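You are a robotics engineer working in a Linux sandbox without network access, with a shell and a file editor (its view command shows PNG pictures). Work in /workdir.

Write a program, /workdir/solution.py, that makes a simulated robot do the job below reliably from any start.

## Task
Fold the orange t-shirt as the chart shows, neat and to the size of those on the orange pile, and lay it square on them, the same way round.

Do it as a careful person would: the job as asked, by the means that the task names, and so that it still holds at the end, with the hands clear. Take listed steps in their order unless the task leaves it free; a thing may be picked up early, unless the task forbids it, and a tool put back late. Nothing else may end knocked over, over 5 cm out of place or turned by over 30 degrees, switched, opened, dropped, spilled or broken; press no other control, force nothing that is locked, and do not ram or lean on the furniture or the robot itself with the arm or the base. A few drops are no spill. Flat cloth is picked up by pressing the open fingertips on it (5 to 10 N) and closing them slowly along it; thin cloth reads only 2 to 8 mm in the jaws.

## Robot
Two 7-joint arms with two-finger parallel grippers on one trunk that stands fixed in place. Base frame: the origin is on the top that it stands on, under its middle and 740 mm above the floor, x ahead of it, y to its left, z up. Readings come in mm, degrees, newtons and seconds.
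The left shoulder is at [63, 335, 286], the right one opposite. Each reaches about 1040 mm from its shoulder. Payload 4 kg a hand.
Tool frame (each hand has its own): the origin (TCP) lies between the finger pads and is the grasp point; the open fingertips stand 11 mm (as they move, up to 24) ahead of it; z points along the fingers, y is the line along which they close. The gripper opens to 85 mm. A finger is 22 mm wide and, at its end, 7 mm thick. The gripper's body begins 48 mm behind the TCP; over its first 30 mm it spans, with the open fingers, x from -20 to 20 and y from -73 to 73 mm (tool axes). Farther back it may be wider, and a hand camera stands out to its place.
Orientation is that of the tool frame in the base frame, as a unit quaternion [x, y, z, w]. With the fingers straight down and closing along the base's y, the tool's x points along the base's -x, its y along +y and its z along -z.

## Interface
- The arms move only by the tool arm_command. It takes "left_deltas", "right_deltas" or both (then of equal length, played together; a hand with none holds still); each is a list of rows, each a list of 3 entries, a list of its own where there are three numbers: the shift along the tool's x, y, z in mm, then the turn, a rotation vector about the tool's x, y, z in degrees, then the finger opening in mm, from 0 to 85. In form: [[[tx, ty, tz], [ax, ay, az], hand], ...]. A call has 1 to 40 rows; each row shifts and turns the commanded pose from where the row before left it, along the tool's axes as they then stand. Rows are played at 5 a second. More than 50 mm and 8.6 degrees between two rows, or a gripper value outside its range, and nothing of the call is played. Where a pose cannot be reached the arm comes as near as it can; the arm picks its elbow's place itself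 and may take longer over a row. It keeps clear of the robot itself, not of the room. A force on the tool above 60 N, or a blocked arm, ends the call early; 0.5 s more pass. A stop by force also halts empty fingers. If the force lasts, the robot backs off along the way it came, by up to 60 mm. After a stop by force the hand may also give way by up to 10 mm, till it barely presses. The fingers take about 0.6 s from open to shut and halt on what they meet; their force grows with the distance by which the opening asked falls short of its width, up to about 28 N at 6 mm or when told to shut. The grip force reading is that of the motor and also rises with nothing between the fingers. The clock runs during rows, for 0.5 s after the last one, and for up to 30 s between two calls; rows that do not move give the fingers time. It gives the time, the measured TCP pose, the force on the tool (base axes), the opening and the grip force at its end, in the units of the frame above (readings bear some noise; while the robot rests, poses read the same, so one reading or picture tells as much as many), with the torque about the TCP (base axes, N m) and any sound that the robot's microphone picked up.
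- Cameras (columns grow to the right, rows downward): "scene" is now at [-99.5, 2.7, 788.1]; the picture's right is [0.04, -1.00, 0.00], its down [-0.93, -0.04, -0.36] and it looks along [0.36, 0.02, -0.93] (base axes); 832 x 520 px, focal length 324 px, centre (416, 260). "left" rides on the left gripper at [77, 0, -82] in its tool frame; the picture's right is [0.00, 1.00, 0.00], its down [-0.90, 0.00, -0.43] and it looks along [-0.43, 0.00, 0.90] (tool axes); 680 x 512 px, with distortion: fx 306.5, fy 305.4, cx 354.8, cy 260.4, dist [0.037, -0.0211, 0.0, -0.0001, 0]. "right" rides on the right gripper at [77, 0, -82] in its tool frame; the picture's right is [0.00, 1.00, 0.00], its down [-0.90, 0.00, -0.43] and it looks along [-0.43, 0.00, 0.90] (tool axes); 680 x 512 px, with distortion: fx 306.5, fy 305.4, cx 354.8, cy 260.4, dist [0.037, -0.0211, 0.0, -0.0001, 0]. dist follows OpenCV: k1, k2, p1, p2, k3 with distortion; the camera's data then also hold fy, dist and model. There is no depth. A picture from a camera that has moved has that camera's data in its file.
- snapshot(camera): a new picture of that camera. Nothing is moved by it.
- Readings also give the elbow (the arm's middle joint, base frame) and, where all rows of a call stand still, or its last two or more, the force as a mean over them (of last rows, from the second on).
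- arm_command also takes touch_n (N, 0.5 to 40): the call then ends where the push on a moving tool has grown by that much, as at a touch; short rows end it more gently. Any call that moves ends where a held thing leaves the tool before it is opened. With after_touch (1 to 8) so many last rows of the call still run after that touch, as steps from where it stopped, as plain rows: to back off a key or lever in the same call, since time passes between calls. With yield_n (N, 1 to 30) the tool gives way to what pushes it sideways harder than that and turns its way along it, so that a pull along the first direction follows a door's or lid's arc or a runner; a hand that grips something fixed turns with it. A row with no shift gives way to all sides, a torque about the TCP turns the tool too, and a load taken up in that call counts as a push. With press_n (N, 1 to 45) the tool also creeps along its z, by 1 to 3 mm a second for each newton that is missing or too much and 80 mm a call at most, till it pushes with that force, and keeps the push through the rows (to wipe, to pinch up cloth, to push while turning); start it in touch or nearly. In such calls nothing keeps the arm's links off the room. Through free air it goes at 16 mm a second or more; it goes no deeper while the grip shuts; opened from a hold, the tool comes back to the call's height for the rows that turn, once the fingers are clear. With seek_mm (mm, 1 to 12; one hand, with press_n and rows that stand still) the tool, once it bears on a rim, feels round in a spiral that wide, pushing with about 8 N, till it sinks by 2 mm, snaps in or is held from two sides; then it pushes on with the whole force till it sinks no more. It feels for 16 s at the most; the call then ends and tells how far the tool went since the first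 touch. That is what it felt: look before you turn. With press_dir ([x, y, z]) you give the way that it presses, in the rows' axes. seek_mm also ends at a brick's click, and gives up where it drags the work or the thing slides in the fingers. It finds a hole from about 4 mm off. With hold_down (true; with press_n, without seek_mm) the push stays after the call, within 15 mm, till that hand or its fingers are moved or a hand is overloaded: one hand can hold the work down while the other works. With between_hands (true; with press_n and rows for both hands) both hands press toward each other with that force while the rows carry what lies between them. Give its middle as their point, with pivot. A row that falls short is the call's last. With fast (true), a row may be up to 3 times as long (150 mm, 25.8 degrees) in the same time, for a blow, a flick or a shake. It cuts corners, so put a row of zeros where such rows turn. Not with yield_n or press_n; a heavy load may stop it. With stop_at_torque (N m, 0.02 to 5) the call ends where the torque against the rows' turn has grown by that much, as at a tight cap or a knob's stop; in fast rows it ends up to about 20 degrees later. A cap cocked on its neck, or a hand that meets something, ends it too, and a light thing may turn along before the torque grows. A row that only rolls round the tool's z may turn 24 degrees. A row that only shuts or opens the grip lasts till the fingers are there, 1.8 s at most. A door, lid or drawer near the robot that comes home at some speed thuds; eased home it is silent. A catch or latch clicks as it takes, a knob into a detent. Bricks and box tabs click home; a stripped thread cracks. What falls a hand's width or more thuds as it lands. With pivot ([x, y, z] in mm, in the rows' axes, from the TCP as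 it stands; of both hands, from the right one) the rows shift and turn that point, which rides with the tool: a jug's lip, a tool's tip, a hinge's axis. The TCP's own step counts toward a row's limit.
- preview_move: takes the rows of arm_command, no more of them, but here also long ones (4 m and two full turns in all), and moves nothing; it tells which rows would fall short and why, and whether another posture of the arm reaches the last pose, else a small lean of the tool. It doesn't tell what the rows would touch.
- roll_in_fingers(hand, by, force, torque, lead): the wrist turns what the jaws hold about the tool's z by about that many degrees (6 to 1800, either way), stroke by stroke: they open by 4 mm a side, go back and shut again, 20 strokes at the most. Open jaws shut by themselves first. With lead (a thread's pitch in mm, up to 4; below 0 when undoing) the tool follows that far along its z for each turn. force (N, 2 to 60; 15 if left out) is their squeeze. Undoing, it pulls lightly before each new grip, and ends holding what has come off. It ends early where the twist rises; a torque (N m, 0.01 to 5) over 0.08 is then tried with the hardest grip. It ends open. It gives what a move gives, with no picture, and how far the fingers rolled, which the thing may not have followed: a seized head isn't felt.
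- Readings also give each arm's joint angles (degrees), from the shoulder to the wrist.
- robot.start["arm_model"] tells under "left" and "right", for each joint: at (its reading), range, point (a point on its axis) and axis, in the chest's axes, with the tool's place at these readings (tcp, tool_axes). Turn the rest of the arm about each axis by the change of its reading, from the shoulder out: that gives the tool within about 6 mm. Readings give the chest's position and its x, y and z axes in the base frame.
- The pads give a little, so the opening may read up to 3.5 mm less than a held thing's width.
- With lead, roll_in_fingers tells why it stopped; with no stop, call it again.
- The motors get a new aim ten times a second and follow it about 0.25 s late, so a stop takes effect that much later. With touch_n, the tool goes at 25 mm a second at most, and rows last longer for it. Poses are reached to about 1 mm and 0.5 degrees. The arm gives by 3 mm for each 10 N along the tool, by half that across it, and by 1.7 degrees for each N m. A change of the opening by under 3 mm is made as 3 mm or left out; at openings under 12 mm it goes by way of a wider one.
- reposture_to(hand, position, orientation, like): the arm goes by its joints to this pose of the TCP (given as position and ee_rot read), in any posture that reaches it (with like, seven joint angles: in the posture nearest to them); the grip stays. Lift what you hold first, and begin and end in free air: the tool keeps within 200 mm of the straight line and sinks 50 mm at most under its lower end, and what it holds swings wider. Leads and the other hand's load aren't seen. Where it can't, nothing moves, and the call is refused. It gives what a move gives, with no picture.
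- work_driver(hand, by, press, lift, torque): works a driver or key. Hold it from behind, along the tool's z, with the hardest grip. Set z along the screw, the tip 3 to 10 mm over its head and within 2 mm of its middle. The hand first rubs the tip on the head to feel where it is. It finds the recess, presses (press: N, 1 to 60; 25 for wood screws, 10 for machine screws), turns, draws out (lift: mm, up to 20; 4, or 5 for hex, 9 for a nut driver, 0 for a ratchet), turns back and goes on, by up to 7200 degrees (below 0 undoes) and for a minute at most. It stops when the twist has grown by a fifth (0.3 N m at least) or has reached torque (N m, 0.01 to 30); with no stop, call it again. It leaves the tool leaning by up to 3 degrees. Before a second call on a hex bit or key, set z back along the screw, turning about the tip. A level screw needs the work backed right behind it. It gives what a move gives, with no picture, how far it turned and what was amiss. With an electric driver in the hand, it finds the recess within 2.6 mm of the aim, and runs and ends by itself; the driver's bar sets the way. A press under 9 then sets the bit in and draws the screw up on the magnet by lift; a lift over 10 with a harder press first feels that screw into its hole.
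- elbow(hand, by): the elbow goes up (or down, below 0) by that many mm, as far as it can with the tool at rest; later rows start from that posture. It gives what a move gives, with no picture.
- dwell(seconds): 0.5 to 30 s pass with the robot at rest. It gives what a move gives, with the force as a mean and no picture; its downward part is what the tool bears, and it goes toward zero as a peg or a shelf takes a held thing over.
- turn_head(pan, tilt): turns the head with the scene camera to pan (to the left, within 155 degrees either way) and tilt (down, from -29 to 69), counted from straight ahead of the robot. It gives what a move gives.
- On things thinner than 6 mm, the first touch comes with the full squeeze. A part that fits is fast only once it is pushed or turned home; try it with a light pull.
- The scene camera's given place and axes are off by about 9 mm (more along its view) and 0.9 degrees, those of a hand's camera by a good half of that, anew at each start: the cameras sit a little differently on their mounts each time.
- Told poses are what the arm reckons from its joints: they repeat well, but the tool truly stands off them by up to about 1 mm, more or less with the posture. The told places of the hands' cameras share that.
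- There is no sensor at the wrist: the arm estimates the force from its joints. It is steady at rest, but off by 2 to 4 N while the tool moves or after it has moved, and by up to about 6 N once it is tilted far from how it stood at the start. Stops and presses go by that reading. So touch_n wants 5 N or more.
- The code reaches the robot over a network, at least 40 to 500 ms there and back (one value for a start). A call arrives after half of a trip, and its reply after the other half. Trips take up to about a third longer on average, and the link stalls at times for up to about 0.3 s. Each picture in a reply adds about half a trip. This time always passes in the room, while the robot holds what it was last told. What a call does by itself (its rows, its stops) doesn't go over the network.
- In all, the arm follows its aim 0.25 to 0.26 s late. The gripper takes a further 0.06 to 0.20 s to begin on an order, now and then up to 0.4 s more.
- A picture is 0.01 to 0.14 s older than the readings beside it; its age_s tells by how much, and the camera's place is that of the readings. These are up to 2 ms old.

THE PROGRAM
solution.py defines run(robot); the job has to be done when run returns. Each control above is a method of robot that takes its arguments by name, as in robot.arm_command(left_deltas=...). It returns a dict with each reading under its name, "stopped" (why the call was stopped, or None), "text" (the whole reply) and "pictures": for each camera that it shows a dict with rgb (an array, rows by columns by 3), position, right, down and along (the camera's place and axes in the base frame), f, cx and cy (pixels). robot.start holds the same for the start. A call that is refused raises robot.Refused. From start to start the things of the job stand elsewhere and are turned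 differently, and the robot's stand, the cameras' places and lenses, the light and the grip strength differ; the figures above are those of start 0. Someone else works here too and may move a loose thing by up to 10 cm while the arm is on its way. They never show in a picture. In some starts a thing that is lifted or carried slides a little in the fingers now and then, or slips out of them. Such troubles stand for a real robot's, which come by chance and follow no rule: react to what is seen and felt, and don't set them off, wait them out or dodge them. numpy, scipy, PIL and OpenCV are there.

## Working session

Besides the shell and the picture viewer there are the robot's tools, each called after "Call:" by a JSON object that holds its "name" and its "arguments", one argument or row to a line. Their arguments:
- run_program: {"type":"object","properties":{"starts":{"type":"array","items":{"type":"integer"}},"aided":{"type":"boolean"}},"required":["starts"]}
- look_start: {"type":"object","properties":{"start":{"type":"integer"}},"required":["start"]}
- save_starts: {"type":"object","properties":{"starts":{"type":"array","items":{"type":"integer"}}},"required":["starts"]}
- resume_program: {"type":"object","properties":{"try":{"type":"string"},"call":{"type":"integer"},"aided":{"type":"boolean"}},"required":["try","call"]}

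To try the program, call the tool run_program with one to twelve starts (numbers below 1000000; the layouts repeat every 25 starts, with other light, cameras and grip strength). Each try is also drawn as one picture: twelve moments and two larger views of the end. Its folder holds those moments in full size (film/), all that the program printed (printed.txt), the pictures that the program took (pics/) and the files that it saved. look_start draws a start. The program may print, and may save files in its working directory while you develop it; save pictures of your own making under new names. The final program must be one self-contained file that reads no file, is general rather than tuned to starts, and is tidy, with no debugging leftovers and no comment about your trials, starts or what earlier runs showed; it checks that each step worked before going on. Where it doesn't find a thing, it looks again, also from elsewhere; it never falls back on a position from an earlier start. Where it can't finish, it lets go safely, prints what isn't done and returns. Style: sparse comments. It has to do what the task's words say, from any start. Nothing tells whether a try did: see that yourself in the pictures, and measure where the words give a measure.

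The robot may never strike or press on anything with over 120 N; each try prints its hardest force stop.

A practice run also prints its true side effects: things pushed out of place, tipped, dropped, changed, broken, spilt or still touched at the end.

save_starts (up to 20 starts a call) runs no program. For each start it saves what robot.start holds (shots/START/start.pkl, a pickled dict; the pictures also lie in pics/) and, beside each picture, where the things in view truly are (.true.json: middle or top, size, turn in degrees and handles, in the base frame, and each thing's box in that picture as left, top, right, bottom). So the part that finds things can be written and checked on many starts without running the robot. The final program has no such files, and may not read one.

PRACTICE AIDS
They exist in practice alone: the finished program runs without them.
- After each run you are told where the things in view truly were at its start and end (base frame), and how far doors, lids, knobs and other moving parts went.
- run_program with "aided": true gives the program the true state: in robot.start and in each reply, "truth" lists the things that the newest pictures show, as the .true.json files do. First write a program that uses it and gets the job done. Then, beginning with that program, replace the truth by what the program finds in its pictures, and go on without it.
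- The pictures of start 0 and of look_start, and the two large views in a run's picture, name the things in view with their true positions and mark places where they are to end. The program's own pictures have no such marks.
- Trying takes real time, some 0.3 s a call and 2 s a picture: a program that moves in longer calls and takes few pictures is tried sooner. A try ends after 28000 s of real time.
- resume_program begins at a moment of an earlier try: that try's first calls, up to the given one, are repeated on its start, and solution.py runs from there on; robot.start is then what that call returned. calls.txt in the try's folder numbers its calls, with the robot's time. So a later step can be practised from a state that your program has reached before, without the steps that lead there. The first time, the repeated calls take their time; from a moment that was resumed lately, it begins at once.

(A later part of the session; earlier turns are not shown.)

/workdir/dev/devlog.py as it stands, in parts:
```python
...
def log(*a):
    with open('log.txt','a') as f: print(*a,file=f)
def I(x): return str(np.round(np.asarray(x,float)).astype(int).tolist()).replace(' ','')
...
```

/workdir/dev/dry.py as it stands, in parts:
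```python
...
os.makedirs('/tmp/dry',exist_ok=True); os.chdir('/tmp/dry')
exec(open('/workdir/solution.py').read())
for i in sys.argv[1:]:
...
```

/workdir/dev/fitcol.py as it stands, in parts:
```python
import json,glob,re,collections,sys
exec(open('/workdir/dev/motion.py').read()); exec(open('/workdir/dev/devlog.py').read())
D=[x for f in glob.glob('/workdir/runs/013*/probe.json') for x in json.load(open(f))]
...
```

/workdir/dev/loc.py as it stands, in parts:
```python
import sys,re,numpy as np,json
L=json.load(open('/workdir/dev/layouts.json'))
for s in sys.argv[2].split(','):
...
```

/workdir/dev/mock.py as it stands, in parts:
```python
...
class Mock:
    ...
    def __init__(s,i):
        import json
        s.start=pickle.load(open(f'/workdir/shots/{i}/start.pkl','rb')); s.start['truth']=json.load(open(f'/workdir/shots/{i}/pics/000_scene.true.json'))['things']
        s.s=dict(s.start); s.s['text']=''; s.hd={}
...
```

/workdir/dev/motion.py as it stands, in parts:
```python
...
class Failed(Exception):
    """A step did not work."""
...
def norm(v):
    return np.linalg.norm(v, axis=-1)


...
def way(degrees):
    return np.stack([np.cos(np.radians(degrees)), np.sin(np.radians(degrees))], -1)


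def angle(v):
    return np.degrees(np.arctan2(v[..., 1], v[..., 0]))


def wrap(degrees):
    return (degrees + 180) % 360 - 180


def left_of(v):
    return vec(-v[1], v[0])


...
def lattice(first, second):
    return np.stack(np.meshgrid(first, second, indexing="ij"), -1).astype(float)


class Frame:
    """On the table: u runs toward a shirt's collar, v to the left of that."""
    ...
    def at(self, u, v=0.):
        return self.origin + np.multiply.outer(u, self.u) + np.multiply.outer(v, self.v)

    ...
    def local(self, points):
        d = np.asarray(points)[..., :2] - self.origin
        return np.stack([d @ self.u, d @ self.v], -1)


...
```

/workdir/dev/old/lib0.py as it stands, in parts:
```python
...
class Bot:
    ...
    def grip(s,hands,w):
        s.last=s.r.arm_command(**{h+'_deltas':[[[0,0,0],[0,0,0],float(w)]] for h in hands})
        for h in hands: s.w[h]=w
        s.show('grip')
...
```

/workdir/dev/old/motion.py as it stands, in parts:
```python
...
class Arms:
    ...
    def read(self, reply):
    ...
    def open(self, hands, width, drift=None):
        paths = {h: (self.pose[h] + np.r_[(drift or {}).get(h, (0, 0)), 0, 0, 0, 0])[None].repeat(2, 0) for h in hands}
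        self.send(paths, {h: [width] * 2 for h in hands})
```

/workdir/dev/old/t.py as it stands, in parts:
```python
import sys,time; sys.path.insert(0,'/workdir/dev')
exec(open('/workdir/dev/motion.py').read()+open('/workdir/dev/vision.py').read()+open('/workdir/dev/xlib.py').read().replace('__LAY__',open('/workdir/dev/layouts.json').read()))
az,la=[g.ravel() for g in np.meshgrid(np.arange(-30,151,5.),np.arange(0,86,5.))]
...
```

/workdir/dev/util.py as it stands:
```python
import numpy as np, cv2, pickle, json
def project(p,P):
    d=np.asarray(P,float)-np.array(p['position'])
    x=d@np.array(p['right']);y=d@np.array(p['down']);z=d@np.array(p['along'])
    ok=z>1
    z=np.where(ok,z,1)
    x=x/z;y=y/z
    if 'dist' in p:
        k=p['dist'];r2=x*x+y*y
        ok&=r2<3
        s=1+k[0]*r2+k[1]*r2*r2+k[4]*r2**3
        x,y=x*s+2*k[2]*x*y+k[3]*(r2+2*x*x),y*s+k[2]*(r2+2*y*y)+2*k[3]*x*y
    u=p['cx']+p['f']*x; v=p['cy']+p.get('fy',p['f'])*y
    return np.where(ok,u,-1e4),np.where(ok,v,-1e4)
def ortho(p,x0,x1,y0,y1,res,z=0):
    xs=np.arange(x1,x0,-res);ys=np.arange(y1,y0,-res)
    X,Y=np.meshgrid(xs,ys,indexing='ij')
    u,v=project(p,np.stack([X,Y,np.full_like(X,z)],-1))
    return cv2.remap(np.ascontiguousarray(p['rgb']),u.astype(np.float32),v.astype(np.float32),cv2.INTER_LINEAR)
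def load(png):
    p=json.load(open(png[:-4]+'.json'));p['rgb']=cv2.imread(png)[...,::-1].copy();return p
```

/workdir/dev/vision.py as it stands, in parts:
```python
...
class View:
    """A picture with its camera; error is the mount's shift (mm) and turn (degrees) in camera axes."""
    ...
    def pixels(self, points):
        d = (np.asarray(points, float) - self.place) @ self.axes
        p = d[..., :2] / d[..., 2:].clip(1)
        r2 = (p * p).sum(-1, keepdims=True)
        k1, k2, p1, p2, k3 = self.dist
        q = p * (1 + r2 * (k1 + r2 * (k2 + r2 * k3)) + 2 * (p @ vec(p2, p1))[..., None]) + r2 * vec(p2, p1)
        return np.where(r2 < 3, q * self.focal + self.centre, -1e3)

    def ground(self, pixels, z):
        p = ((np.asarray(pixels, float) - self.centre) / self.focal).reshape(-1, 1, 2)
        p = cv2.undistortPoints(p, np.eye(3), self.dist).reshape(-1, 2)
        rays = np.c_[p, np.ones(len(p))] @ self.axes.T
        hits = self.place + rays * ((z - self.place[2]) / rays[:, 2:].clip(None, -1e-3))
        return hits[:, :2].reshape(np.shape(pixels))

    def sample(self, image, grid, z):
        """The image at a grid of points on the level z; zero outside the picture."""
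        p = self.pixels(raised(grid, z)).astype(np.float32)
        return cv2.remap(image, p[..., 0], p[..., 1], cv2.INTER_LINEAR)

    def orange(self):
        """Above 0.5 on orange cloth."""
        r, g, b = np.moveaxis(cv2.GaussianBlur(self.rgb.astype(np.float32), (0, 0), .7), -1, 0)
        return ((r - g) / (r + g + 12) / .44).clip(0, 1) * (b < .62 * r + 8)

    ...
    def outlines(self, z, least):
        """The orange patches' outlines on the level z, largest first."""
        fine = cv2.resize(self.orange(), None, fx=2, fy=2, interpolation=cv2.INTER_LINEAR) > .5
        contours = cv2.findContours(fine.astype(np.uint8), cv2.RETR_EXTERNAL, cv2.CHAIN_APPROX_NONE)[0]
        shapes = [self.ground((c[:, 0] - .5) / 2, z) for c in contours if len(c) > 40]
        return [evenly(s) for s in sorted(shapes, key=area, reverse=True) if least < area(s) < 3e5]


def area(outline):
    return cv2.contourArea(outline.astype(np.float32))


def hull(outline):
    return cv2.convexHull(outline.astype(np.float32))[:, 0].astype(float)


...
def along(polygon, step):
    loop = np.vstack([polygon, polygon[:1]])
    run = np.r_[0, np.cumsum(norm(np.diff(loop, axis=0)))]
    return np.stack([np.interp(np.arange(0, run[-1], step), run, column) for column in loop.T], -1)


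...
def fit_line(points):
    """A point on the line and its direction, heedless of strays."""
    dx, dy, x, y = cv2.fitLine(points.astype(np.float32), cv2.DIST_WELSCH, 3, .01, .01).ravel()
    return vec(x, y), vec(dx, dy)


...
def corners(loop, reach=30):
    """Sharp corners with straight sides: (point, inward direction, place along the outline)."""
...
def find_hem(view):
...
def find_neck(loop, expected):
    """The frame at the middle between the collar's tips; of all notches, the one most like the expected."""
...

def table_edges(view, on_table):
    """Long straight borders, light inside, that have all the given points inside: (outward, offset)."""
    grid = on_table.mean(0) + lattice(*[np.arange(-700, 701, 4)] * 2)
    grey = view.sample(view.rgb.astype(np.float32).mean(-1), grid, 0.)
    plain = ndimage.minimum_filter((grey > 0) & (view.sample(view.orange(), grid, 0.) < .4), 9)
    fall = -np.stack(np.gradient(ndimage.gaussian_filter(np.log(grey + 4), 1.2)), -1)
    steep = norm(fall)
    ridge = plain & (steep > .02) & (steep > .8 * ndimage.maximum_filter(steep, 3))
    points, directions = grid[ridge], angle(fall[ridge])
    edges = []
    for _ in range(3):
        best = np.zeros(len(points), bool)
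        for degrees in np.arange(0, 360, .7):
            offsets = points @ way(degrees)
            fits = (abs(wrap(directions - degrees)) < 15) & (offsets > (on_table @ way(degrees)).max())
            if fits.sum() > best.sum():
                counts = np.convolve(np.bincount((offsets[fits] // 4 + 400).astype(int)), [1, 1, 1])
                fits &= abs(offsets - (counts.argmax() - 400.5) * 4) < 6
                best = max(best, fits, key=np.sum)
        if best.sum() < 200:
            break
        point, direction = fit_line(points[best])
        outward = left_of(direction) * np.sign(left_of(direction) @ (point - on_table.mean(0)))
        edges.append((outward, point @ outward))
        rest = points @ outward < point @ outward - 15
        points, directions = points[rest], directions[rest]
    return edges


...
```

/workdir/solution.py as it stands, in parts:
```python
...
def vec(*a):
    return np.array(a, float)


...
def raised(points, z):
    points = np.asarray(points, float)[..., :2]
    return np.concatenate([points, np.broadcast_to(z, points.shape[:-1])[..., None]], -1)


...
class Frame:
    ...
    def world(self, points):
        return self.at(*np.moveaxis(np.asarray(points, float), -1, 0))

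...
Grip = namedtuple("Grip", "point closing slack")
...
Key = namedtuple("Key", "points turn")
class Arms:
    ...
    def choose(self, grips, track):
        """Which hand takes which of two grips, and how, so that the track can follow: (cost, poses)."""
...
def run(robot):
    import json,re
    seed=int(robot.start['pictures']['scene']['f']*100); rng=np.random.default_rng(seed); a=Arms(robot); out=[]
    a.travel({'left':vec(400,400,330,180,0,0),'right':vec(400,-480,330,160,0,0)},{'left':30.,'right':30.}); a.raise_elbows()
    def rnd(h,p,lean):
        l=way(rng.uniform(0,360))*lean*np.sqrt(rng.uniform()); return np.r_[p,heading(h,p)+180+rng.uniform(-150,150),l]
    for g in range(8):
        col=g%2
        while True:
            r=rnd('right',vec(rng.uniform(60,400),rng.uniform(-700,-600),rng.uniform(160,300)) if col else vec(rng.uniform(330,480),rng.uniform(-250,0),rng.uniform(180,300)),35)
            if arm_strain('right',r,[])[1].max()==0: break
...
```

View /workdir/pics/t.png

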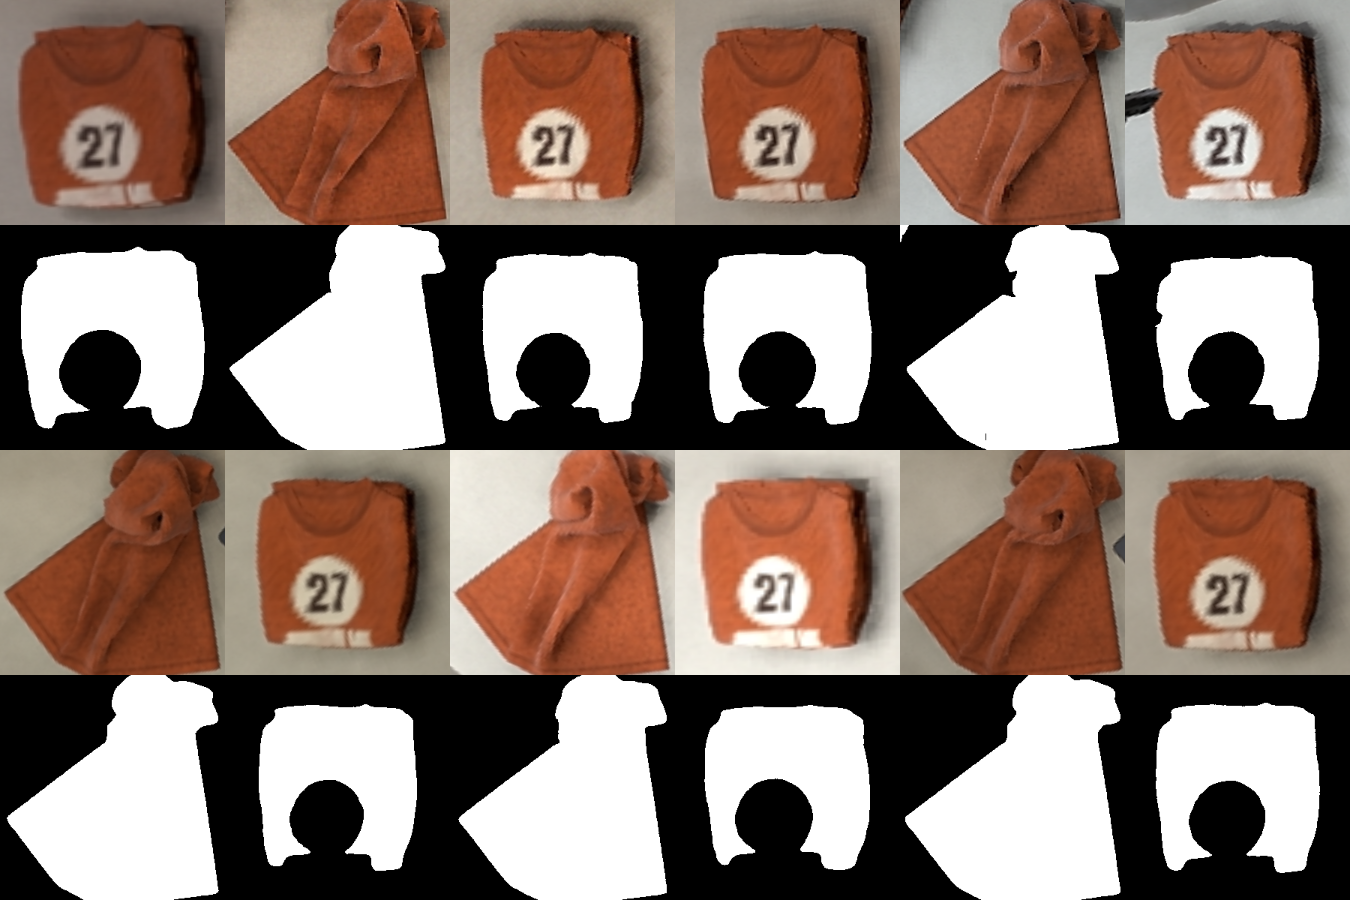

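```bash
cd /workdir && python3 - <<'E'
s=open('dev/vision.py').read()
i=s.index('def table_edges')
s=s[:i]+'''def border(points, axis, sign, low, high):
    """The outermost coordinate `axis` of an outline, as a line in the other one from low to high."""
    bands = [points[abs(points[:, 1 - axis] - at) < 2.5] for at in np.arange(low, high, 4.)]
    rim = [band[(sign * band[:, axis]).argmax()][[1 - axis, axis]] for band in bands if len(band)]
    if len(rim) < 4:
        raise Failed("an edge of the shirt is not where it should be")
    (x, y), (dx, dy) = fit_line(np.array(rim))
    return np.poly1d([dy / dx, y - x * dy / dx])


def front_edge(view, on_table):
    """The longest straight border, light inside, that has all the given points inside."""
    grid = on_table.mean(0) + lattice(*[np.arange(-700, 701, 4)] * 2)
    grey = view.sample(view.rgb.astype(np.float32).mean(-1), grid, 0.)
    plain = ndimage.minimum_filter((grey > 0) & (view.sample(view.orange(), grid, 0.) < .4), 9)
    fall = -np.stack(np.gradient(ndimage.gaussian_filter(np.log(grey + 4), 1.2)), -1)
    steep = norm(fall)
    ridge = plain & (steep > .02) & (steep > .8 * ndimage.maximum_filter(steep, 3))
    points, directions = grid[ridge], angle(fall[ridge])
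    best = np.zeros(len(points), bool)
    for degrees in np.arange(0, 360, .7):
        offsets = points @ way(degrees)
        fits = (abs(wrap(directions - degrees)) < 15) & (offsets > (on_table @ way(degrees)).max())
        if fits.sum() > best.sum():
            counts = np.convolve(np.bincount((offsets[fits] // 4 + 400).astype(int)), [1, 1, 1])
            fits &= abs(offsets - (counts.argmax() - 400.5) * 4) < 6
            best = max(best, fits, key=np.sum)
    if best.sum() < 120:
        return None
    point, direction = fit_line(points[best])
    inward = left_of(direction) * np.sign(left_of(direction) @ (on_table.mean(0) - point))
    return Frame(point, angle(inward))


# A folded shirt: its frame stands in the middle, mark is the middle of its round print.
Folded = namedtuple("Folded", "frame length width mark")


def find_print(view, rim, z):
    """The middle of the round print inside a convex outline."""
    grid = lattice(*[np.arange(low, high, 1.5) for low, high in zip(rim.min(0), rim.max(0))])
    inside = cv2.fillConvexPoly(np.zeros(grid.shape[:2], np.uint8), np.int32((rim - grid[0, 0]) / 1.5)[:, ::-1], 1)
    room = 1.5 * ndimage.distance_transform_edt(inside & (view.sample(view.orange(), grid, z) < .5))
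    return grid[room > .7 * room.max()].mean(0) if 35 < room.max() < 65 else None


def find_folded(view, z, near):
    """Its print lies toward the fold end."""
    for loop in sorted(view.outlines(z, 22000.), key=lambda o: norm(o.mean(0) - near)):
        rim = hull(loop)
        middle, sides, degrees = cv2.minAreaRect(rim.astype(np.float32))
        boxy = 160 < min(sides) and max(sides) < 320 and area(rim) > .86 * np.prod(sides)
        mark = find_print(view, rim, z) if boxy else None
        if mark is None:
            continue
        box = Frame(middle, degrees + 90 * round(wrap(angle(middle - mark) - degrees) / 90))
        points = box.local(along(rim, 2.))
        ends = [border(points, 0, sign, -70, 70) for sign in (-1, 1)]
        flanks = [border(points, 1, sign, -80, 80) for sign in (-1, 1)]
        slant = np.degrees(sum(f[1] for f in flanks) - sum(e[1] for e in ends)) / 4
        frame = Frame(box.at((ends[0](0) + ends[1](0)) / 2, (flanks[0](0) + flanks[1](0)) / 2), box.degrees + slant)
        return Folded(frame, ends[1](0) - ends[0](0), flanks[1](0) - flanks[0](0), mark)
    return None
'''
open('dev/vision.py','w').write(s)
E
cat > /tmp/t1.py <<'E'
import sys,glob,json; sys.path.insert(0,'/workdir/dev')
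from util import load
exec(open('dev/motion.py').read()+open('dev/vision.py').read())
L=json.load(open('dev/layouts.json'))
for i in list(range(32))+[50,51,55,75]:
  for c in ('scene','right','left'):
    view=View(load(f'shots/{i}/pics/000_{c}.png')); l=L[str(i%25)]; T=Frame(l['pile'],l['pyaw']+90)
    p=find_folded(view,33.,T.origin)
    if p: print(i,c,np.int32(T.local(p.frame.origin)),round(wrap(p.frame.degrees-T.degrees),1),int(p.length),int(p.width),np.int32(p.frame.local(p.mark)))
E
python3 /tmp/t1.py
```

```text
1 scene [-6 42] -2.6 239 241 [-42  18]
1 right [ 6 -5] -1.5 225 201 [-42   7]
3 scene [ 17 -16] -1.9 224 210 [-44  13]
3 right [12 -4] -1.3 226 205 [-44   3]
3 left [ 5 -7] -1.4 230 212 [-37  11]
6 scene [-4  4] -1.5 228 220 [-42  14]
6 right [ 1 -7] -1.2 229 205 [-43   5]
8 scene [ 11 -24] -2.2 218 212 [-43  16]
8 right [0 0] -0.6 232 209 [-46   8]
16 scene [ 11 -23] -1.7 220 207 [-42  13]
16 right [5 0] -1.6 235 208 [-45   5]
16 left [-3 -8] -1.2 224 219 [-38  15]
17 scene [  4 -19] 0.1 215 215 [-42  18]
17 right [7 0] -2.9 227 205 [-45   9]
23 scene [-10   5] -2.5 225 214 [-42  14]
23 right [ 7 -2] -2.3 221 199 [-45   5]
23 left [-4 -2] -1.2 229 210 [-36   9]
24 scene [ 12 -40] -3.3 223 208 [-47  14]
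24 right [5 7] -4.6 233 197 [-50   1]
24 left [  3 -14] -0.6 222 219 [-42  18]
26 scene [ 7 27] -3.2 226 224 [-40  16]
26 left [  0 -10] -0.5 238 212 [-30  12]
28 scene [-4 -1] -2.2 228 212 [-45  13]
28 right [6 9] -3.6 226 201 [-43  -1]
31 scene [-14 -23] -2.0 225 210 [-43  14]
31 right [0 0] -1.2 230 204 [-43   6]
31 left [ 0 -3] -0.4 231 206 [-34  10]
51 scene [17 11] -2.7 231 226 [-40  16]
51 right [ 1 -7] -0.9 239 207 [-47   7]
51 left [ -4 -13] -2.2 222 205 [-35  11]
```

```bash
cd /workdir && cat > dev/plan.py <<'E'


# ---------------------------------------------------------------- the moves
# A shirt's frame stands at the middle of its hem; side is the sign of v on the side meant.

LENGTH, HALF_WIDTH, SLEEVE = 480., 176., vec(365, 262)
POSTS = vec((60, 330), (60, -330), (0, 0))
# Two grips, the fingers' opening for them, and the track that the hands follow from there.
Move = namedtuple("Move", "grips bite track")


def edge_grips(frame, points, inward, bite, z):
    """One finger comes down beyond the cloth's edge and one on it."""
    closing = frame.degrees + inward
    return [Grip(raised(p + .2 * bite * way(closing), z), closing, 10.) for p in frame.world(points)]


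def spots(grips):
    return np.array([grip.point[:2] for grip in grips])


def swing(start, goal, v, z):
    """Keys that take cloth, hanging from the points v of a frame, round the trunk to another frame."""
    turn, keys = wrap(goal.degrees - start.degrees), []
    for share in np.linspace(0, 1, 5):
        x, y = start.origin + share * (goal.origin - start.origin)
        room = (abs(v).max() + 145) ** 2 - (y - POSTS[:, 1]) ** 2
        if share < 1:
            x = max([x, *(POSTS[room > 0, 0] + np.sqrt(room[room > 0]))])
        keys.append(Key(raised(Frame((x, y), start.degrees + share * turn).at(0., v), z), share * turn))
    return keys


def spreading(hem, place):
    """Lifts the shirt by its hem till it hangs free, and lays it down from the collar on."""
    start = Frame(hem.corners.mean(0), angle(hem.corners[1] - hem.corners[0]) - 90)
    grips = [Grip(raised(p, 3.), start.degrees + 90, 12.) for p in hem.corners + 24 * hem.inward]
    v = vec(-168, 168)
    track = [Key(raised(spots(grips), 200.), 0.), *swing(start, Frame(place.at(465), place.degrees), v, 490.)]
    track += [Key(raised(place.at(u, v), z), track[-1].turn) for u, z in ((440, 430), (345, 325), (175, 160), (17, 14))]
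    return Move(grips, 40., track)


def side_fold(frame, points, side, crease):
    """Takes a point of the side near the hem and one of the sleeve over a crease that far from the middle."""
    grips = edge_grips(frame, points, -90 * side, 36., 3.)
    across = frame.at(points[:, 0], side * (2 * crease + vec(18, 42)) - points[:, 1]) - spots(grips)
    arc = ((.125, .275, 0), (.5, .425, 0), (.85, .25, 13), (1, 0, 20))
    return Move(grips, 36., [Key(raised(spots(grips) + k * across, rise * norm(across) + z), 0.) for k, rise, z in arc])


def dragging(frame, points, side, goal):
    grips = edge_grips(frame, points, -90 * side, 44., 6.)
    ends = goal.world(frame.local(spots(grips))) + 6 * side * goal.v
    return Move(grips, 44., [Key(raised(spots(grips), 14.), 0.),
                             Key(raised(ends, 14.), wrap(goal.degrees - frame.degrees))])


def hem_lift(frame, points, pull):
    """Raises the hem, and draws the shirt back by pull."""
    path = ((5, 30), (min(100 - pull, 50), 110), (140 - pull, 195))
    return Move(edge_grips(frame, points, 0, 36., 6.), 36.,
                [Key(raised(frame.at(u, points[:, 1]), z), 0.) for u, z in path])


def hem_lay(neck, v, turn):
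    return [Key(raised(neck.at(u, v), z), turn) for u, z in ((-225, 200), (-120, 150), (-63, 80), (VAR['hem'], 33))]


def transfer(frame, points, pile, top):
    """Lifts the folded shirt by its collar end and lays it on the pile with the other face up."""
    u, v = points.T
    track = [Key(raised(frame.at(u - back, v), z), 0.) for back, z in ((40, 90), (115, 190))]
    track += swing(Frame(frame.at(u.mean() - 160), frame.degrees),
                   Frame(pile.at(u.mean() - 235), pile.degrees + 180), v, top + 245)
    track += [Key(raised(pile.at(u - back, -v), top + z), track[-1].turn)
              for back, z in ((230, 190), (135, 125), (55, 60), (VAR['back'], VAR['zend']))]
    return Move(edge_grips(frame, points - vec(VAR['deep'], 0), 180, VAR['bite'], 8.), VAR['bite'], track)


# ---------------------------------------------------------------- where to fold

# The side that is folded first, the shirt's frames for that fold and for the rest, and the hem's pull.
Plan = namedtuple("Plan", "side first second pull")


class Table:
    """Maps of the distance from the front edge, from all that cloth must keep off, and from the trunk."""
    STEP, REACH = 5., 1300.

    def __init__(self, edge, on_table, pile, clutter):
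        self.grid = lattice(*[np.arange(-self.REACH, self.REACH + 1, self.STEP)] * 2)
        local, known = edge.local(self.grid), edge.local(on_table)
        self.inside = local[..., 0]
        self.trunk = (norm(self.grid[..., None, :] - POSTS) - vec(52, 52, 42)).min(-1)
        self.free = np.min([
            self.trunk, known[:, 0].max() + 90 - local[..., 0],
            known[:, 1].max() + 55 - local[..., 1], local[..., 1] - known[:, 1].min() + 55,
            (abs(pile.frame.local(self.grid)) - vec(pile.length, pile.width) / 2).max(-1) - 22,
            *(norm(self.grid - point) - 130 for point in clutter)], axis=0)

    def read(self, field, points):
        i = np.rint((points + self.REACH) / self.STEP).astype(int).clip(0, len(field) - 1)
        return field[i[..., 0], i[..., 1]]

    def plans(self, crease):
        """Promising plans with their costs, best first."""
        centres = self.grid[::2, ::2][((self.free > 85) & (self.inside > 90) & (self.trunk < 450))[::2, ::2]]
        frames = [Frame(-LENGTH / 2 * way(degrees), degrees) for degrees in np.arange(0, 360, 4)]

        def lack(field, wanted, points):
            return np.array([((wanted - self.read(field, centres[:, None] + f.world(points))).clip(0) ** 2).sum(-1)
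                             for f in frames])

        found = []
        for side in (1, -1):
            flank = vec((0, 176), (100, 176), (200, 176), (290, 215), SLEEVE, (440, 170)) * vec(1, side)
            rest = np.r_[flank * vec(1, -1), vec((0, 0), (0, 88), (0, -88), (LENGTH, 50), (LENGTH, -50))]
            fold = np.c_[np.linspace(0, 455, 9), np.full(9, side * crease)]
            shared = lack(self.free, 6, rest)
            first = shared + lack(self.free, 8, flank) + lack(self.inside, 20, flank)
            first += lack(self.inside, 105, vec((0, 0), (LENGTH, 0))) + .02 * lack(self.inside, 176, vec((240, 0)))
            first += .3 * lack(self.trunk, 70, flank[[0, 4]]) + .003 * lack(self.trunk, 170, flank[[0, 4]])
            second = shared + lack(self.free, 0, fold) + lack(self.inside, 12, rest[[0, 2, 4]])
            pinched = np.r_[rest[[0, 4]], fold[[0, 1, 7]]]
            second += .3 * lack(self.trunk, 65, pinched) + .003 * lack(self.trunk, 170, pinched)
            held = np.array([centres[:, None] + f.world(fold[[1, 7]]) for f in frames])
            for i in np.argsort(second.min(1))[:30]:
                j = (second[i] + .2 * first[i].clip(0, 500)).argmin()
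                far = (norm(held - held[i, j]) ** 2).sum(-1)
                total = first + .003 * far + 80 * (far > 0) + .03 * norm(np.diff(held - held[i, j], axis=-2))[..., 0] ** 2
                k, m = np.unravel_index(total.argmin(), total.shape)
                pair = [Frame(frames[a].origin + centres[b], frames[a].degrees) for a, b in ((k, m), (i, j))]
                found.append((second[i, j] + total[k, m], side, *pair))
        return sorted(found, key=lambda plan: plan[0])


def rehearsal(plan, hem, pile, top):
    """All the moves of a plan as they are expected, the hardest first."""
    side, first, second, pull = plan
    crease = pile.width / 2
    points = vec((20, HALF_WIDTH), SLEEVE)
    neck = Frame(second.at(LENGTH - pull), second.degrees)
    v = vec(-1, 1) * (crease - 22)
    lift = hem_lift(second, np.c_[0 * v, v], pull)
    yield transfer(Frame(neck.at(-122), neck.degrees), np.c_[vec(104, 104), v], pile.frame, top)
    yield spreading(hem, first)
    yield lift._replace(track=lift.track + hem_lay(neck, v, 0.))
    yield side_fold(first, points * vec(1, side), side, crease)
    yield side_fold(second, points * vec(1, -side), -side, crease)
    if norm(first.at(0) - second.at(0)) > 1:
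        yield dragging(first, vec((50, side * crease), (385, side * crease)), side, second)


def best_plan(table, arms, hem, pile, top):
    best, tried = (np.inf, None), []
    for cost, side, first, second in table.plans(pile.width / 2):
        if cost > best[0] or len(tried) == 12:
            break
        if any(side == s and abs(wrap(second.degrees - degrees)) < 7 for s, degrees in tried):
            continue
        tried.append((side, second.degrees))
        for pull in (120., 30.):
            plan, total = Plan(side, first, second, pull), cost
            parts = []  # DEV
            for move in rehearsal(plan, hem, pile, top):
                total += .3 * arms.choose(move.grips, move.track[::-2])[0]
                parts.append(total)  # DEV
                if total > best[0]:
                    break
            else:
                best = (total, plan)
            log('plan', side, I(first.at(240)), I(first.degrees), I(second.at(240)), I(second.degrees), pull, I(cost), I(np.diff([cost] + parts)), 'BEST' if best[1] is plan else '')  # DEV
    if best[1] is None:
        raise Failed("there is no room to fold the shirt")
    return best[1]
E
cat > dev/build.py <<'E'
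import sys,json,pickle,re
mode=sys.argv[1] if len(sys.argv)>1 else 'dev'
parts=['motion','arms','vision']+(['devlog'] if mode=='dev' else [])+['plan','job']
s=''.join(open('/workdir/dev/'+f+'.py').read() for f in parts)
if mode=='dev':
    env={}; exec(open('/workdir/dev/var.txt').read(),env); d=env['PER']
    f={i:round(pickle.load(open(f'/workdir/shots/{i}/start.pkl','rb'))['pictures']['scene']['f'],2) for i in d}
    assert len(set(f.values()))==len(f)
    s=s.replace('__VAR__',repr(env['BASE'])).replace('__PER__',repr({f[i]:v for i,v in d.items()}))
else:
    s=''.join(l for l in s.splitlines(True) if not l.rstrip().endswith('# DEV'))
    assert 'VAR' not in s and 'log' not in s.replace('np.log','')
open(sys.argv[2] if len(sys.argv)>2 else '/workdir/solution.py','w').write(s)
E
cat > dev/var.txt <<'E'
BASE=dict(hem=-39,back=20,zend=22,deep=2,bite=48.,inset=22,lean=22,sweep=40)
PER={}
E
cat >> dev/devlog.py <<'E'
VAR=__VAR__
PER=__PER__
E
touch dev/job.py; cat > dev/tplan.py <<'E'
import sys,json,time,pickle,os; sys.path.insert(0,'/workdir/dev')
from util import load
from mock import Mock
exec(open('/tmp/dev.py').read())
L=json.load(open('/workdir/dev/layouts.json'))
if len(sys.argv)<4: log=print
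else: log=lambda *a:None
ims=[]
for i in map(int,sys.argv[1:]):
    l=L[str(i)]; view=View(load(f'/workdir/shots/{i}/pics/000_scene.png')); hem=find_hem(view)
    hem=hem._replace(corners=np.array(l['hem']))
    pile=Folded(Frame(l['pile'],l['pyaw']+90),232,210,None); edge=Frame(l['edge']*way(l['a']),l['a']+180)
    known=np.r_[POSTS,hem.outline,pile.frame.world([(115,105),(115,-105),(-115,105),(-115,-105)])]
    small=[o.mean(0) for o in view.outlines(150.,250.) if area(o)<4000 and norm(view.ground(view.pixels(raised(o.mean(0),150.)),30.)-pile.frame.origin)>200]
    t=time.time(); table=Table(edge,known,pile,small); arms=Arms(Mock(i))
    arms.obstacles=[(np.r_[view.ground(view.pixels(raised(p,150.)),0.),0],np.r_[view.ground(view.pixels(raised(p,150.)),280.),280],60) for p in small]
    plan=best_plan(table,arms,hem,pile,41.)
    print(i,'%.1fs'%(time.time()-t),plan.side,I(plan.first.at(240)),I(plan.first.degrees),I(plan.second.at(240)),I(plan.second.degrees),plan.pull,[int(arms.choose(m.grips,m.track)[0]) for m in rehearsal(plan,hem,pile,41.)])
    g=lattice(np.arange(800,-300,-4.),np.arange(700,-800,-4.)); im=np.zeros(g.shape[:2]+(3,),np.uint8)
    im[table.read(table.inside,g)>0]=200; im[table.read(table.free,g)<0]//=2
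    px=lambda p:np.int32(np.c_[(700-p[:,1])/4,(800-p[:,0])/4])
    half=vec((0,176),(290,176),(290,215),SLEEVE,(440,170),(480,50)); full=np.r_[half,half[::-1]*vec(1,-1)]
    cv2.polylines(im,[px(plan.first.world(full))],True,(255,0,0))
    f2=full.copy(); f2[:,1]=(f2[:,1]*plan.side).clip(None,105)*plan.side; cv2.polylines(im,[px(plan.second.world(f2))],True,(0,0,255))
    cv2.polylines(im,[px(pile.frame.world([(115,0),(115,105),(-115,105),(-115,-105),(115,-105),(115,0),(0,0)]))],False,(0,255,0))
    cv2.putText(im,str(i),(3,14),0,.5,(0,255,255)); ims.append(im)
while len(ims)%4: ims.append(ims[0]*0)
cv2.imwrite('/workdir/pics/t.png',np.vstack([np.hstack(ims[i:i+4]) for i in range(0,len(ims),4)]))
E
python3 dev/build.py dev /tmp/dev.py && python3 dev/tplan.py 0 2 3
```

```text
0 4.1s -1 [120,50] 104 [120,50] 104 120.0 [130, 188, 35, 10, 78]
2 5.3s -1 [150,50] 80 [150,50] 80 120.0 [130, 1289, 34, 9, 69]
3 8.5s -1 [110,-70] 0 [110,-70] 0 120.0 [30, 46, 266, 42, 12]
```

```bash
cd /workdir && python3 - <<'E'
s=open('dev/plan.py').read()
s=s.replace('''        self.trunk = (norm(self.grid[..., None, :] - POSTS) - vec(52, 52, 42)).min(-1)
''','''        self.trunk = (norm(self.grid[..., None, :] - POSTS) - POST_RADII).min(-1)
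''')
s=s.replace('''POSTS = vec((60, 330), (60, -330), (0, 0))
''','''POSTS, POST_RADII = vec((60, 330), (60, -330), (0, 0)), vec(52, 52, 42)
''')
s=s.replace('''        found = []
        for side in (1, -1):
''','''        def overlap(corner, opposite):
            posts = np.array([f.local(POSTS - centres[:, None]) for f in frames])
            beyond = abs(posts - np.add(corner, opposite) / 2) - abs(np.subtract(corner, opposite)) / 2
            gap = norm(beyond.clip(0)) + beyond.max(-1).clip(None, 0)
            return ((POST_RADII + 4 - gap).clip(0) ** 2).sum(-1)

        found = []
        for side in (1, -1):
''')
s=s.replace('''            shared = lack(self.free, 6, rest)
            first = shared + lack(self.free, 8, flank) + lack(self.inside, 20, flank)
''','''            shared = lack(self.free, 6, rest) + overlap((310, 0), (400, -245 * side))
            first = shared + lack(self.free, 8, flank) + lack(self.inside, 20, flank)
            first += 3 * overlap((0, -176), (440, 176)) + overlap((310, 0), (400, 235 * side))
''')
s=s.replace('''            pinched = np.r_''','''            second += 3 * overlap((0, crease * side), (455, -176 * side))
            pinched = np.r_''')
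open('dev/plan.py','w').write(s)
E
python3 dev/build.py dev /tmp/dev.py && python3 dev/tplan.py 0 2 && python3 dev/tplan.py 3 8
```

```text
plan 1 [200,-70] 72 [270,-90] 344 120.0 8202 [22,29,62,131,3,21] BEST
plan 1 [200,-70] 72 [270,-90] 344 30.0 8202 [22,29,63,131,3,21] 
plan -1 [200,70] 288 [270,90] 16 120.0 8202 [23,12,64,134,7,17] BEST
plan -1 [200,70] 288 [270,90] 16 30.0 8202 [23,12,64,134,7,17] 
0 3.9s -1 [200,70] 288 [270,90] 16 120.0 [108, 43, 220, 485, 24, 61]
plan -1 [240,-90] 248 [170,-70] 248 120.0 166 [25,6,7,12,2,14] BEST
plan -1 [240,-90] 248 [170,-70] 248 30.0 166 [431] 
plan 1 [240,90] 112 [170,70] 112 120.0 166 [19,9,5,15,3,11] BEST
plan 1 [240,90] 112 [170,70] 112 30.0 166 [101] 
2 3.1s 1 [240,90] 112 [170,70] 112 120.0 [76, 51, 19, 53, 11, 38]
plan -1 [210,-110] 148 [290,30] 160 120.0 1891 [30,9,3,4,2,2] BEST
plan -1 [210,-110] 148 [290,30] 160 30.0 1891 [751] 
3 2.8s -1 [210,-110] 148 [290,30] 160 120.0 [148, 36, 11, 13, 7, 7]
plan 1 [280,-210] 316 [280,-210] 316 120.0 67 [15,17,6,3,40] BEST
plan 1 [280,-210] 316 [280,-210] 316 30.0 67 [14,17,7,3,40] BEST
plan 1 [250,-200] 124 [250,-200] 124 120.0 116 [22,12] 
plan 1 [250,-200] 124 [250,-200] 124 30.0 116 [19,12,529] 
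plan 1 [250,-150] 132 [240,-180] 132 120.0 122 [22,11] 
plan 1 [250,-150] 132 [240,-180] 132 30.0 122 [20,11] 
8 5.0s 1 [280,-210] 316 [280,-210] 316 30.0 [73, 136, 27, 10, 136]
```

```bash
cd /workdir && python3 - <<'E'
s=open('dev/plan.py').read()
s=s.replace('''            second = shared + lack(self.free, 0, fold) + lack(self.inside, 12, rest[[0, 2, 4]])
''','''            second = shared + lack(self.free, 0, fold) + .1 * lack(self.inside, 12, rest[[4]])
            second += lack(self.inside, 12, vec((10, 176), (350, 225)) * vec(1, -side))
''')
s=s.replace("np.argsort(second.min(1))[:30]","np.argsort(second.min(1))[:50]")
open('dev/plan.py','w').write(s)
E
python3 dev/build.py dev /tmp/dev.py && python3 dev/tplan.py 0 20 9 2 1 3 6 8 16 17 23 24 5 12 13 18
```

```text
0 3.9s 1 [210,90] 100 [140,50] 100 120.0 [138, 92, 23, 64, 9, 68]
20 4.4s 1 [210,90] 100 [140,60] 104 120.0 [116, 100, 21, 64, 10, 66]
9 3.8s -1 [210,-90] 260 [140,-60] 256 120.0 [187, 64, 34, 60, 9, 87]
2 4.4s 1 [210,80] 100 [210,80] 100 120.0 [136, 94, 12, 66, 7]
1 3.9s -1 [240,-150] 128 [240,-150] 128 120.0 [53, 45, 38, 9, 15]
3 3.0s -1 [190,-140] 140 [310,10] 136 120.0 [56, 53, 17, 10, 13, 7]
6 3.0s -1 [230,-60] 280 [140,-70] 252 120.0 [112, 70, 33, 351, 10, 76]
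8 6.1s 1 [240,-180] 128 [240,-180] 128 30.0 [94, 46, 168, 13, 9]
16 3.3s -1 [200,-130] 144 [320,10] 136 120.0 [55, 31, 17, 11, 10, 7]
17 4.7s 1 [310,-260] 304 [310,-260] 304 120.0 [121, 124, 20, 8, 15]
23 3.2s -1 [240,40] 304 [180,0] 304 120.0 [72, 53, 185, 75, 37, 15]
24 8.3s -1 [240,-170] 132 [240,-170] 132 30.0 [127, 40, 54, 9, 7]
5 9.6s -1 [210,-70] 272 [190,-30] 272 120.0 [2667, 318, 29, 254, 34, 80]
12 4.2s 1 [210,70] 104 [210,70] 104 120.0 [190, 204, 11, 67, 8]
13 5.4s 1 [210,90] 100 [180,50] 100 120.0 [86, 76, 17, 64, 7, 66]
18 5.2s 1 [210,80] 100 [210,80] 100 120.0 [167, 200, 12, 66, 7]
```

View /workdir/pics/t.png

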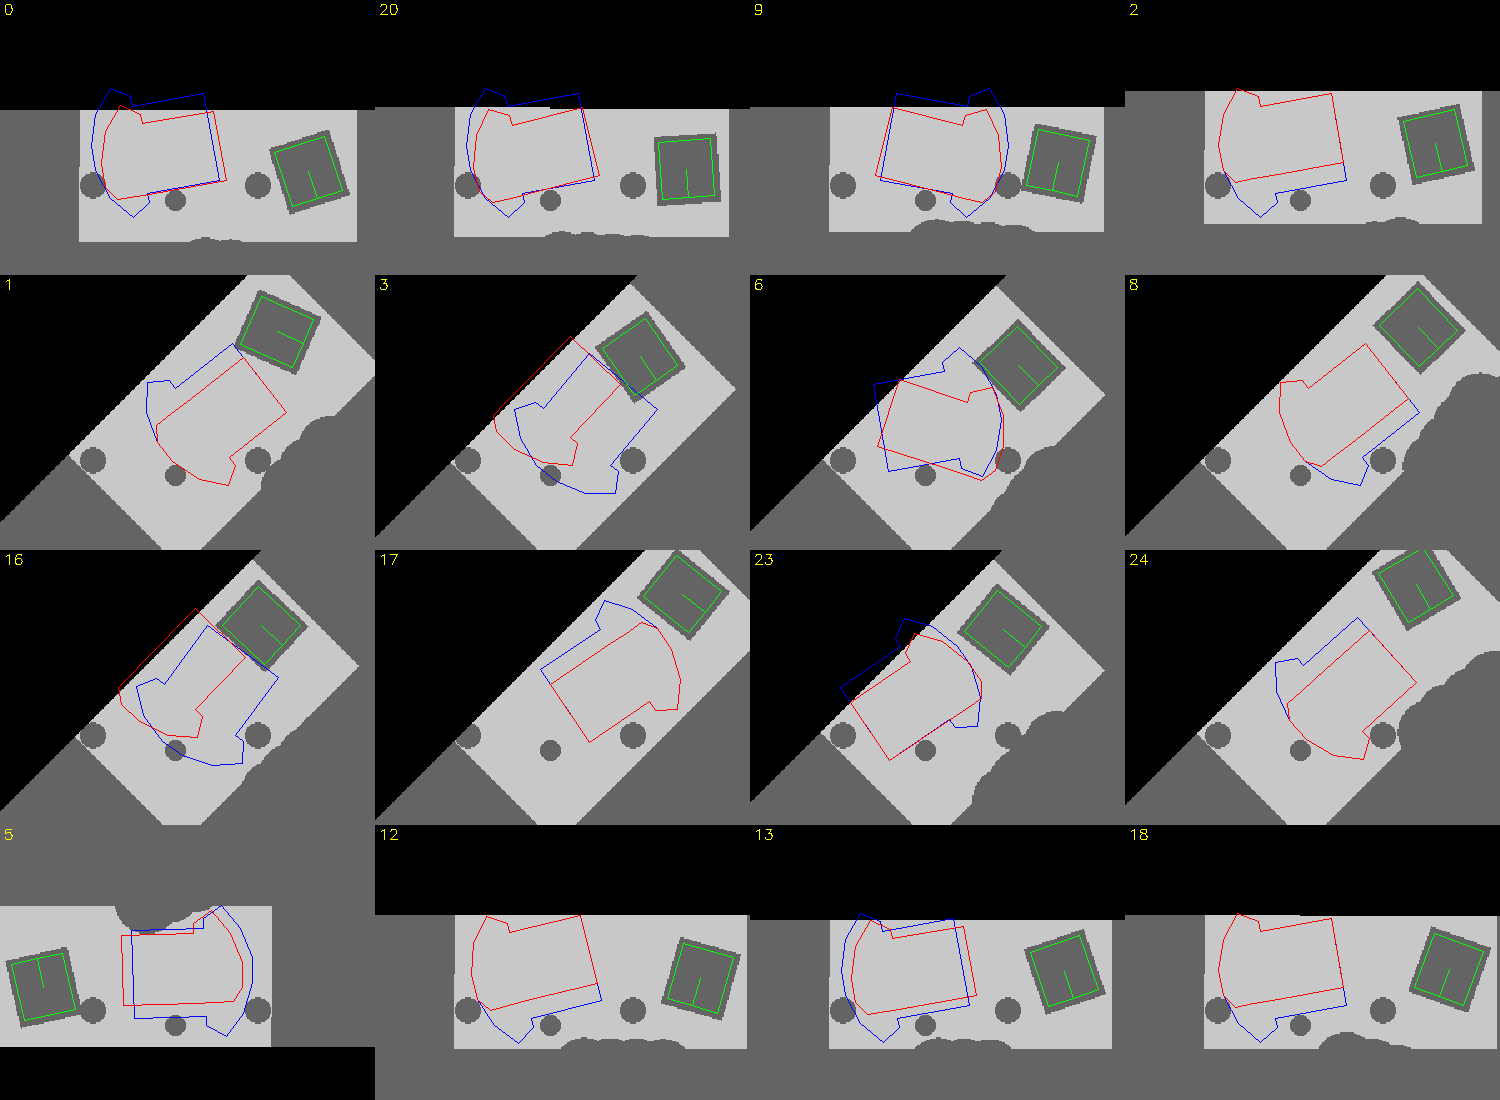

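```bash
cd /workdir && cat > /tmp/t1.py <<'E'
import sys,glob,json; sys.path.insert(0,'/workdir/dev')
from util import load
exec(open('/tmp/dev.py').read())
im=np.full((700,620,3),255,np.uint8)
for s in (2,4,7,10,12,13,18):
    fs=sorted(glob.glob(f'runs/012_start{s}/pics/*_scene.png')); err=np.array(eval([l for l in open(f'runs/012_start{s}/log.txt') if l.startswith('err')][0][4:].replace('[ ','[').replace('  ',' ').replace('  ',' ').replace(' ]',']').replace(' ',',')))
    for f,side,col in ((fs[1],-1,(255,0,0)),(fs[3],1,(0,0,255))):
        v=View(load(f),err); loop=v.outlines(4.,50000.)[0]; F=Frame((262,205),265); neck=find_neck(loop,Frame(F.at(470),265))
        F=Frame(neck.origin-480*way(neck.degrees),neck.degrees)
        for _ in range(3):
            P=F.local(loop); h=border(P,0,-1,-70,70); fl=border(P,1,side,30,230); c=F.at(h(side*176),fl(0)); o=c-side*176*F.v; F=Frame(o,angle(neck.origin-o))
        P=F.local(loop)*vec(1,side); print(s,side,int(F.local(neck.origin)[0]))
        cv2.polylines(im,[np.int32(np.c_[300+P[:,1],560-P[:,0]])],True,col)
for u in range(0,501,50): cv2.line(im,(0,560-u),(620,560-u),(200,200,200)); cv2.putText(im,str(u),(2,558-u),0,.4,(0,0,0))
for v in range(-250,301,50): cv2.line(im,(300+v,0),(300+v,700),(200,200,200)); cv2.putText(im,str(v),(290+v,600),0,.4,(0,0,0))
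cv2.imwrite('pics/t.png',cv2.resize(im[40:620],None,fx=1.4,fy=1.4))
E
python3 /tmp/t1.py | tr '\n' ';'
```

```text
2 -1 480;2 1 489;4 -1 470;4 1 487;7 -1 478;7 1 487;Traceback (most recent call last):
  File "/tmp/t1.py", line 6, in <module>
    fs=sorted(glob.glob(f'runs/012_start{s}/pics/*_scene.png')); err=np.array(eval([l for l in open(f'runs/012_start{s}/log.txt') if l.startswith('err')][0][4:].replace('[ ','[').replace('  ',' ').replace('  ',' ').replace(' ]',']').replace(' ',',')))
                                                                              ~~~~^^^^^^^^^^^^^^^^^^^^^^^^^^^^^^^^^^^^^^^^^^^^^^^^^^^^^^^^^^^^^^^^^^^^^^^^^^^^^^^^^^^^^^^^^^^^^^^^^^^^^^^^^^^^^^^^^^^^^^^^^^^^^^^^^^^^^^^^^^^^^^^^^^^^^^^^^^^^^^^^^^^^^^^^
  File "<string>", line 1
    [,2.3,1.5,-15.,-0.1,0.4,0.1]
     ^
SyntaxError: invalid syntax
```

View /workdir/pics/t.png

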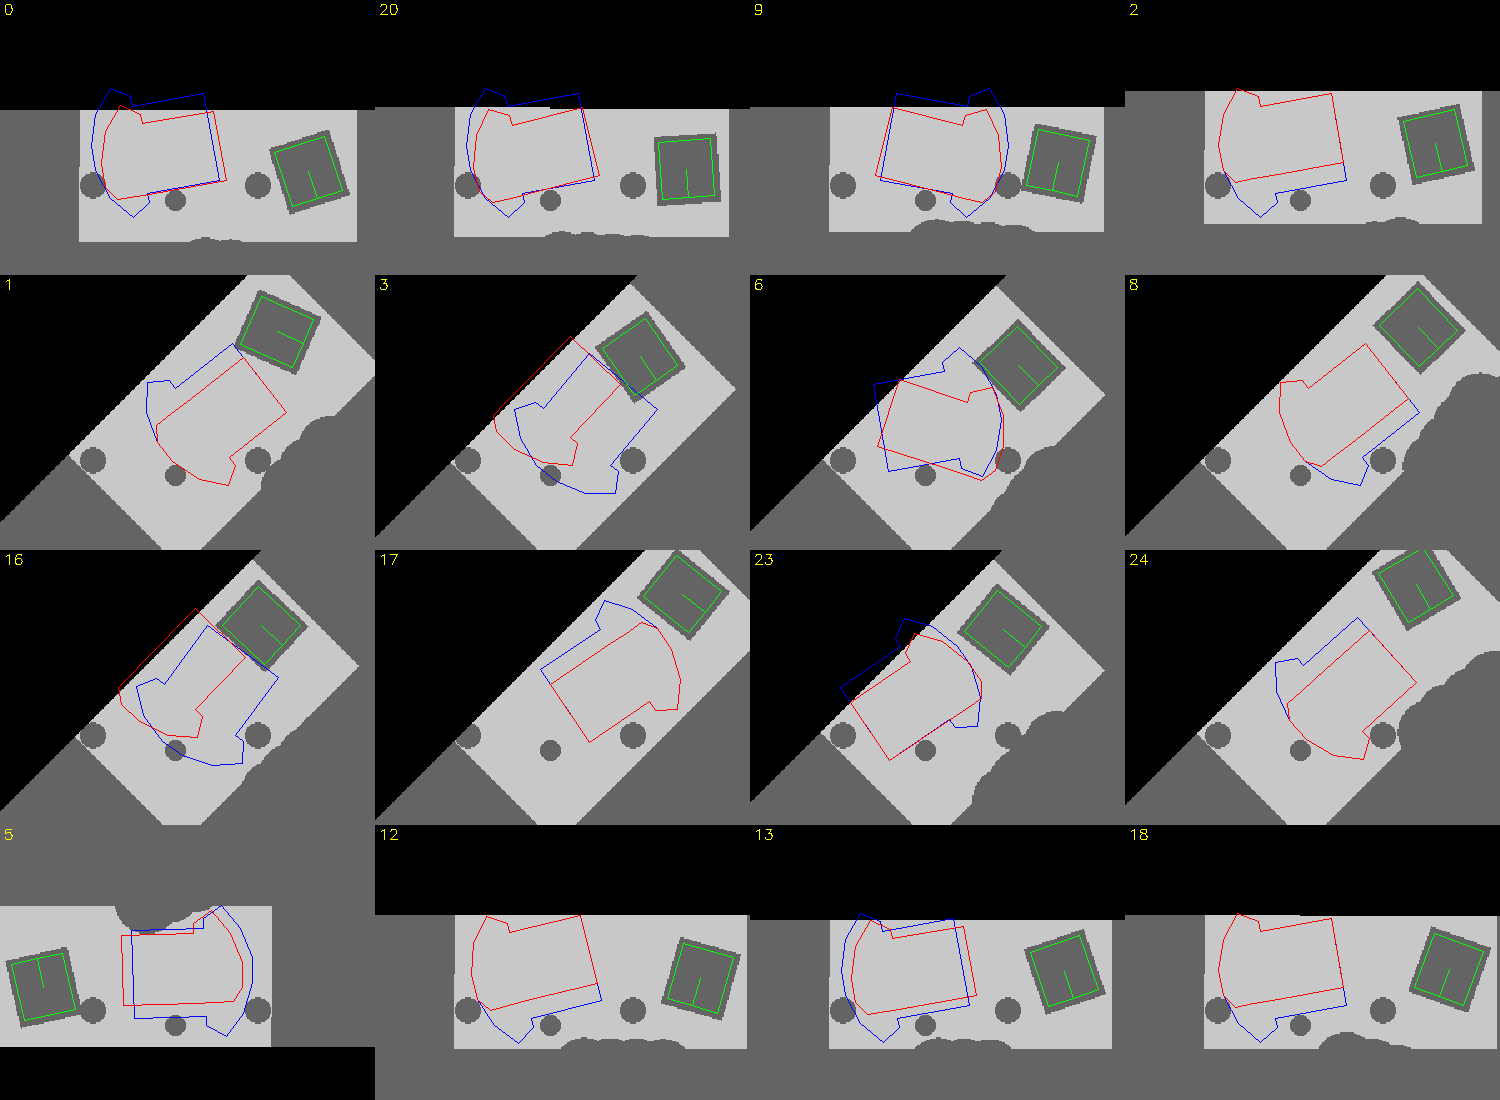

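```bash
cd /workdir && python3 - <<'E'
s=open('/tmp/t1.py').read()
a=s.index('err=np.array('); b=s.index('\n',a)
s=s[:a]+"err=np.array([l for l in open(f'runs/012_start{s}/log.txt') if l.startswith('err')][0][4:].strip()[1:-1].split(),float)"+s[b:]
open('/tmp/t1.py','w').write(s)
E
python3 /tmp/t1.py | tr '\n' ';'
```

```text
2 -1 480;2 1 489;4 -1 470;4 1 487;7 -1 478;7 1 487;10 -1 485;10 1 484;12 -1 468;12 1 486;13 -1 477;13 1 489;18 -1 470;18 1 487;
```

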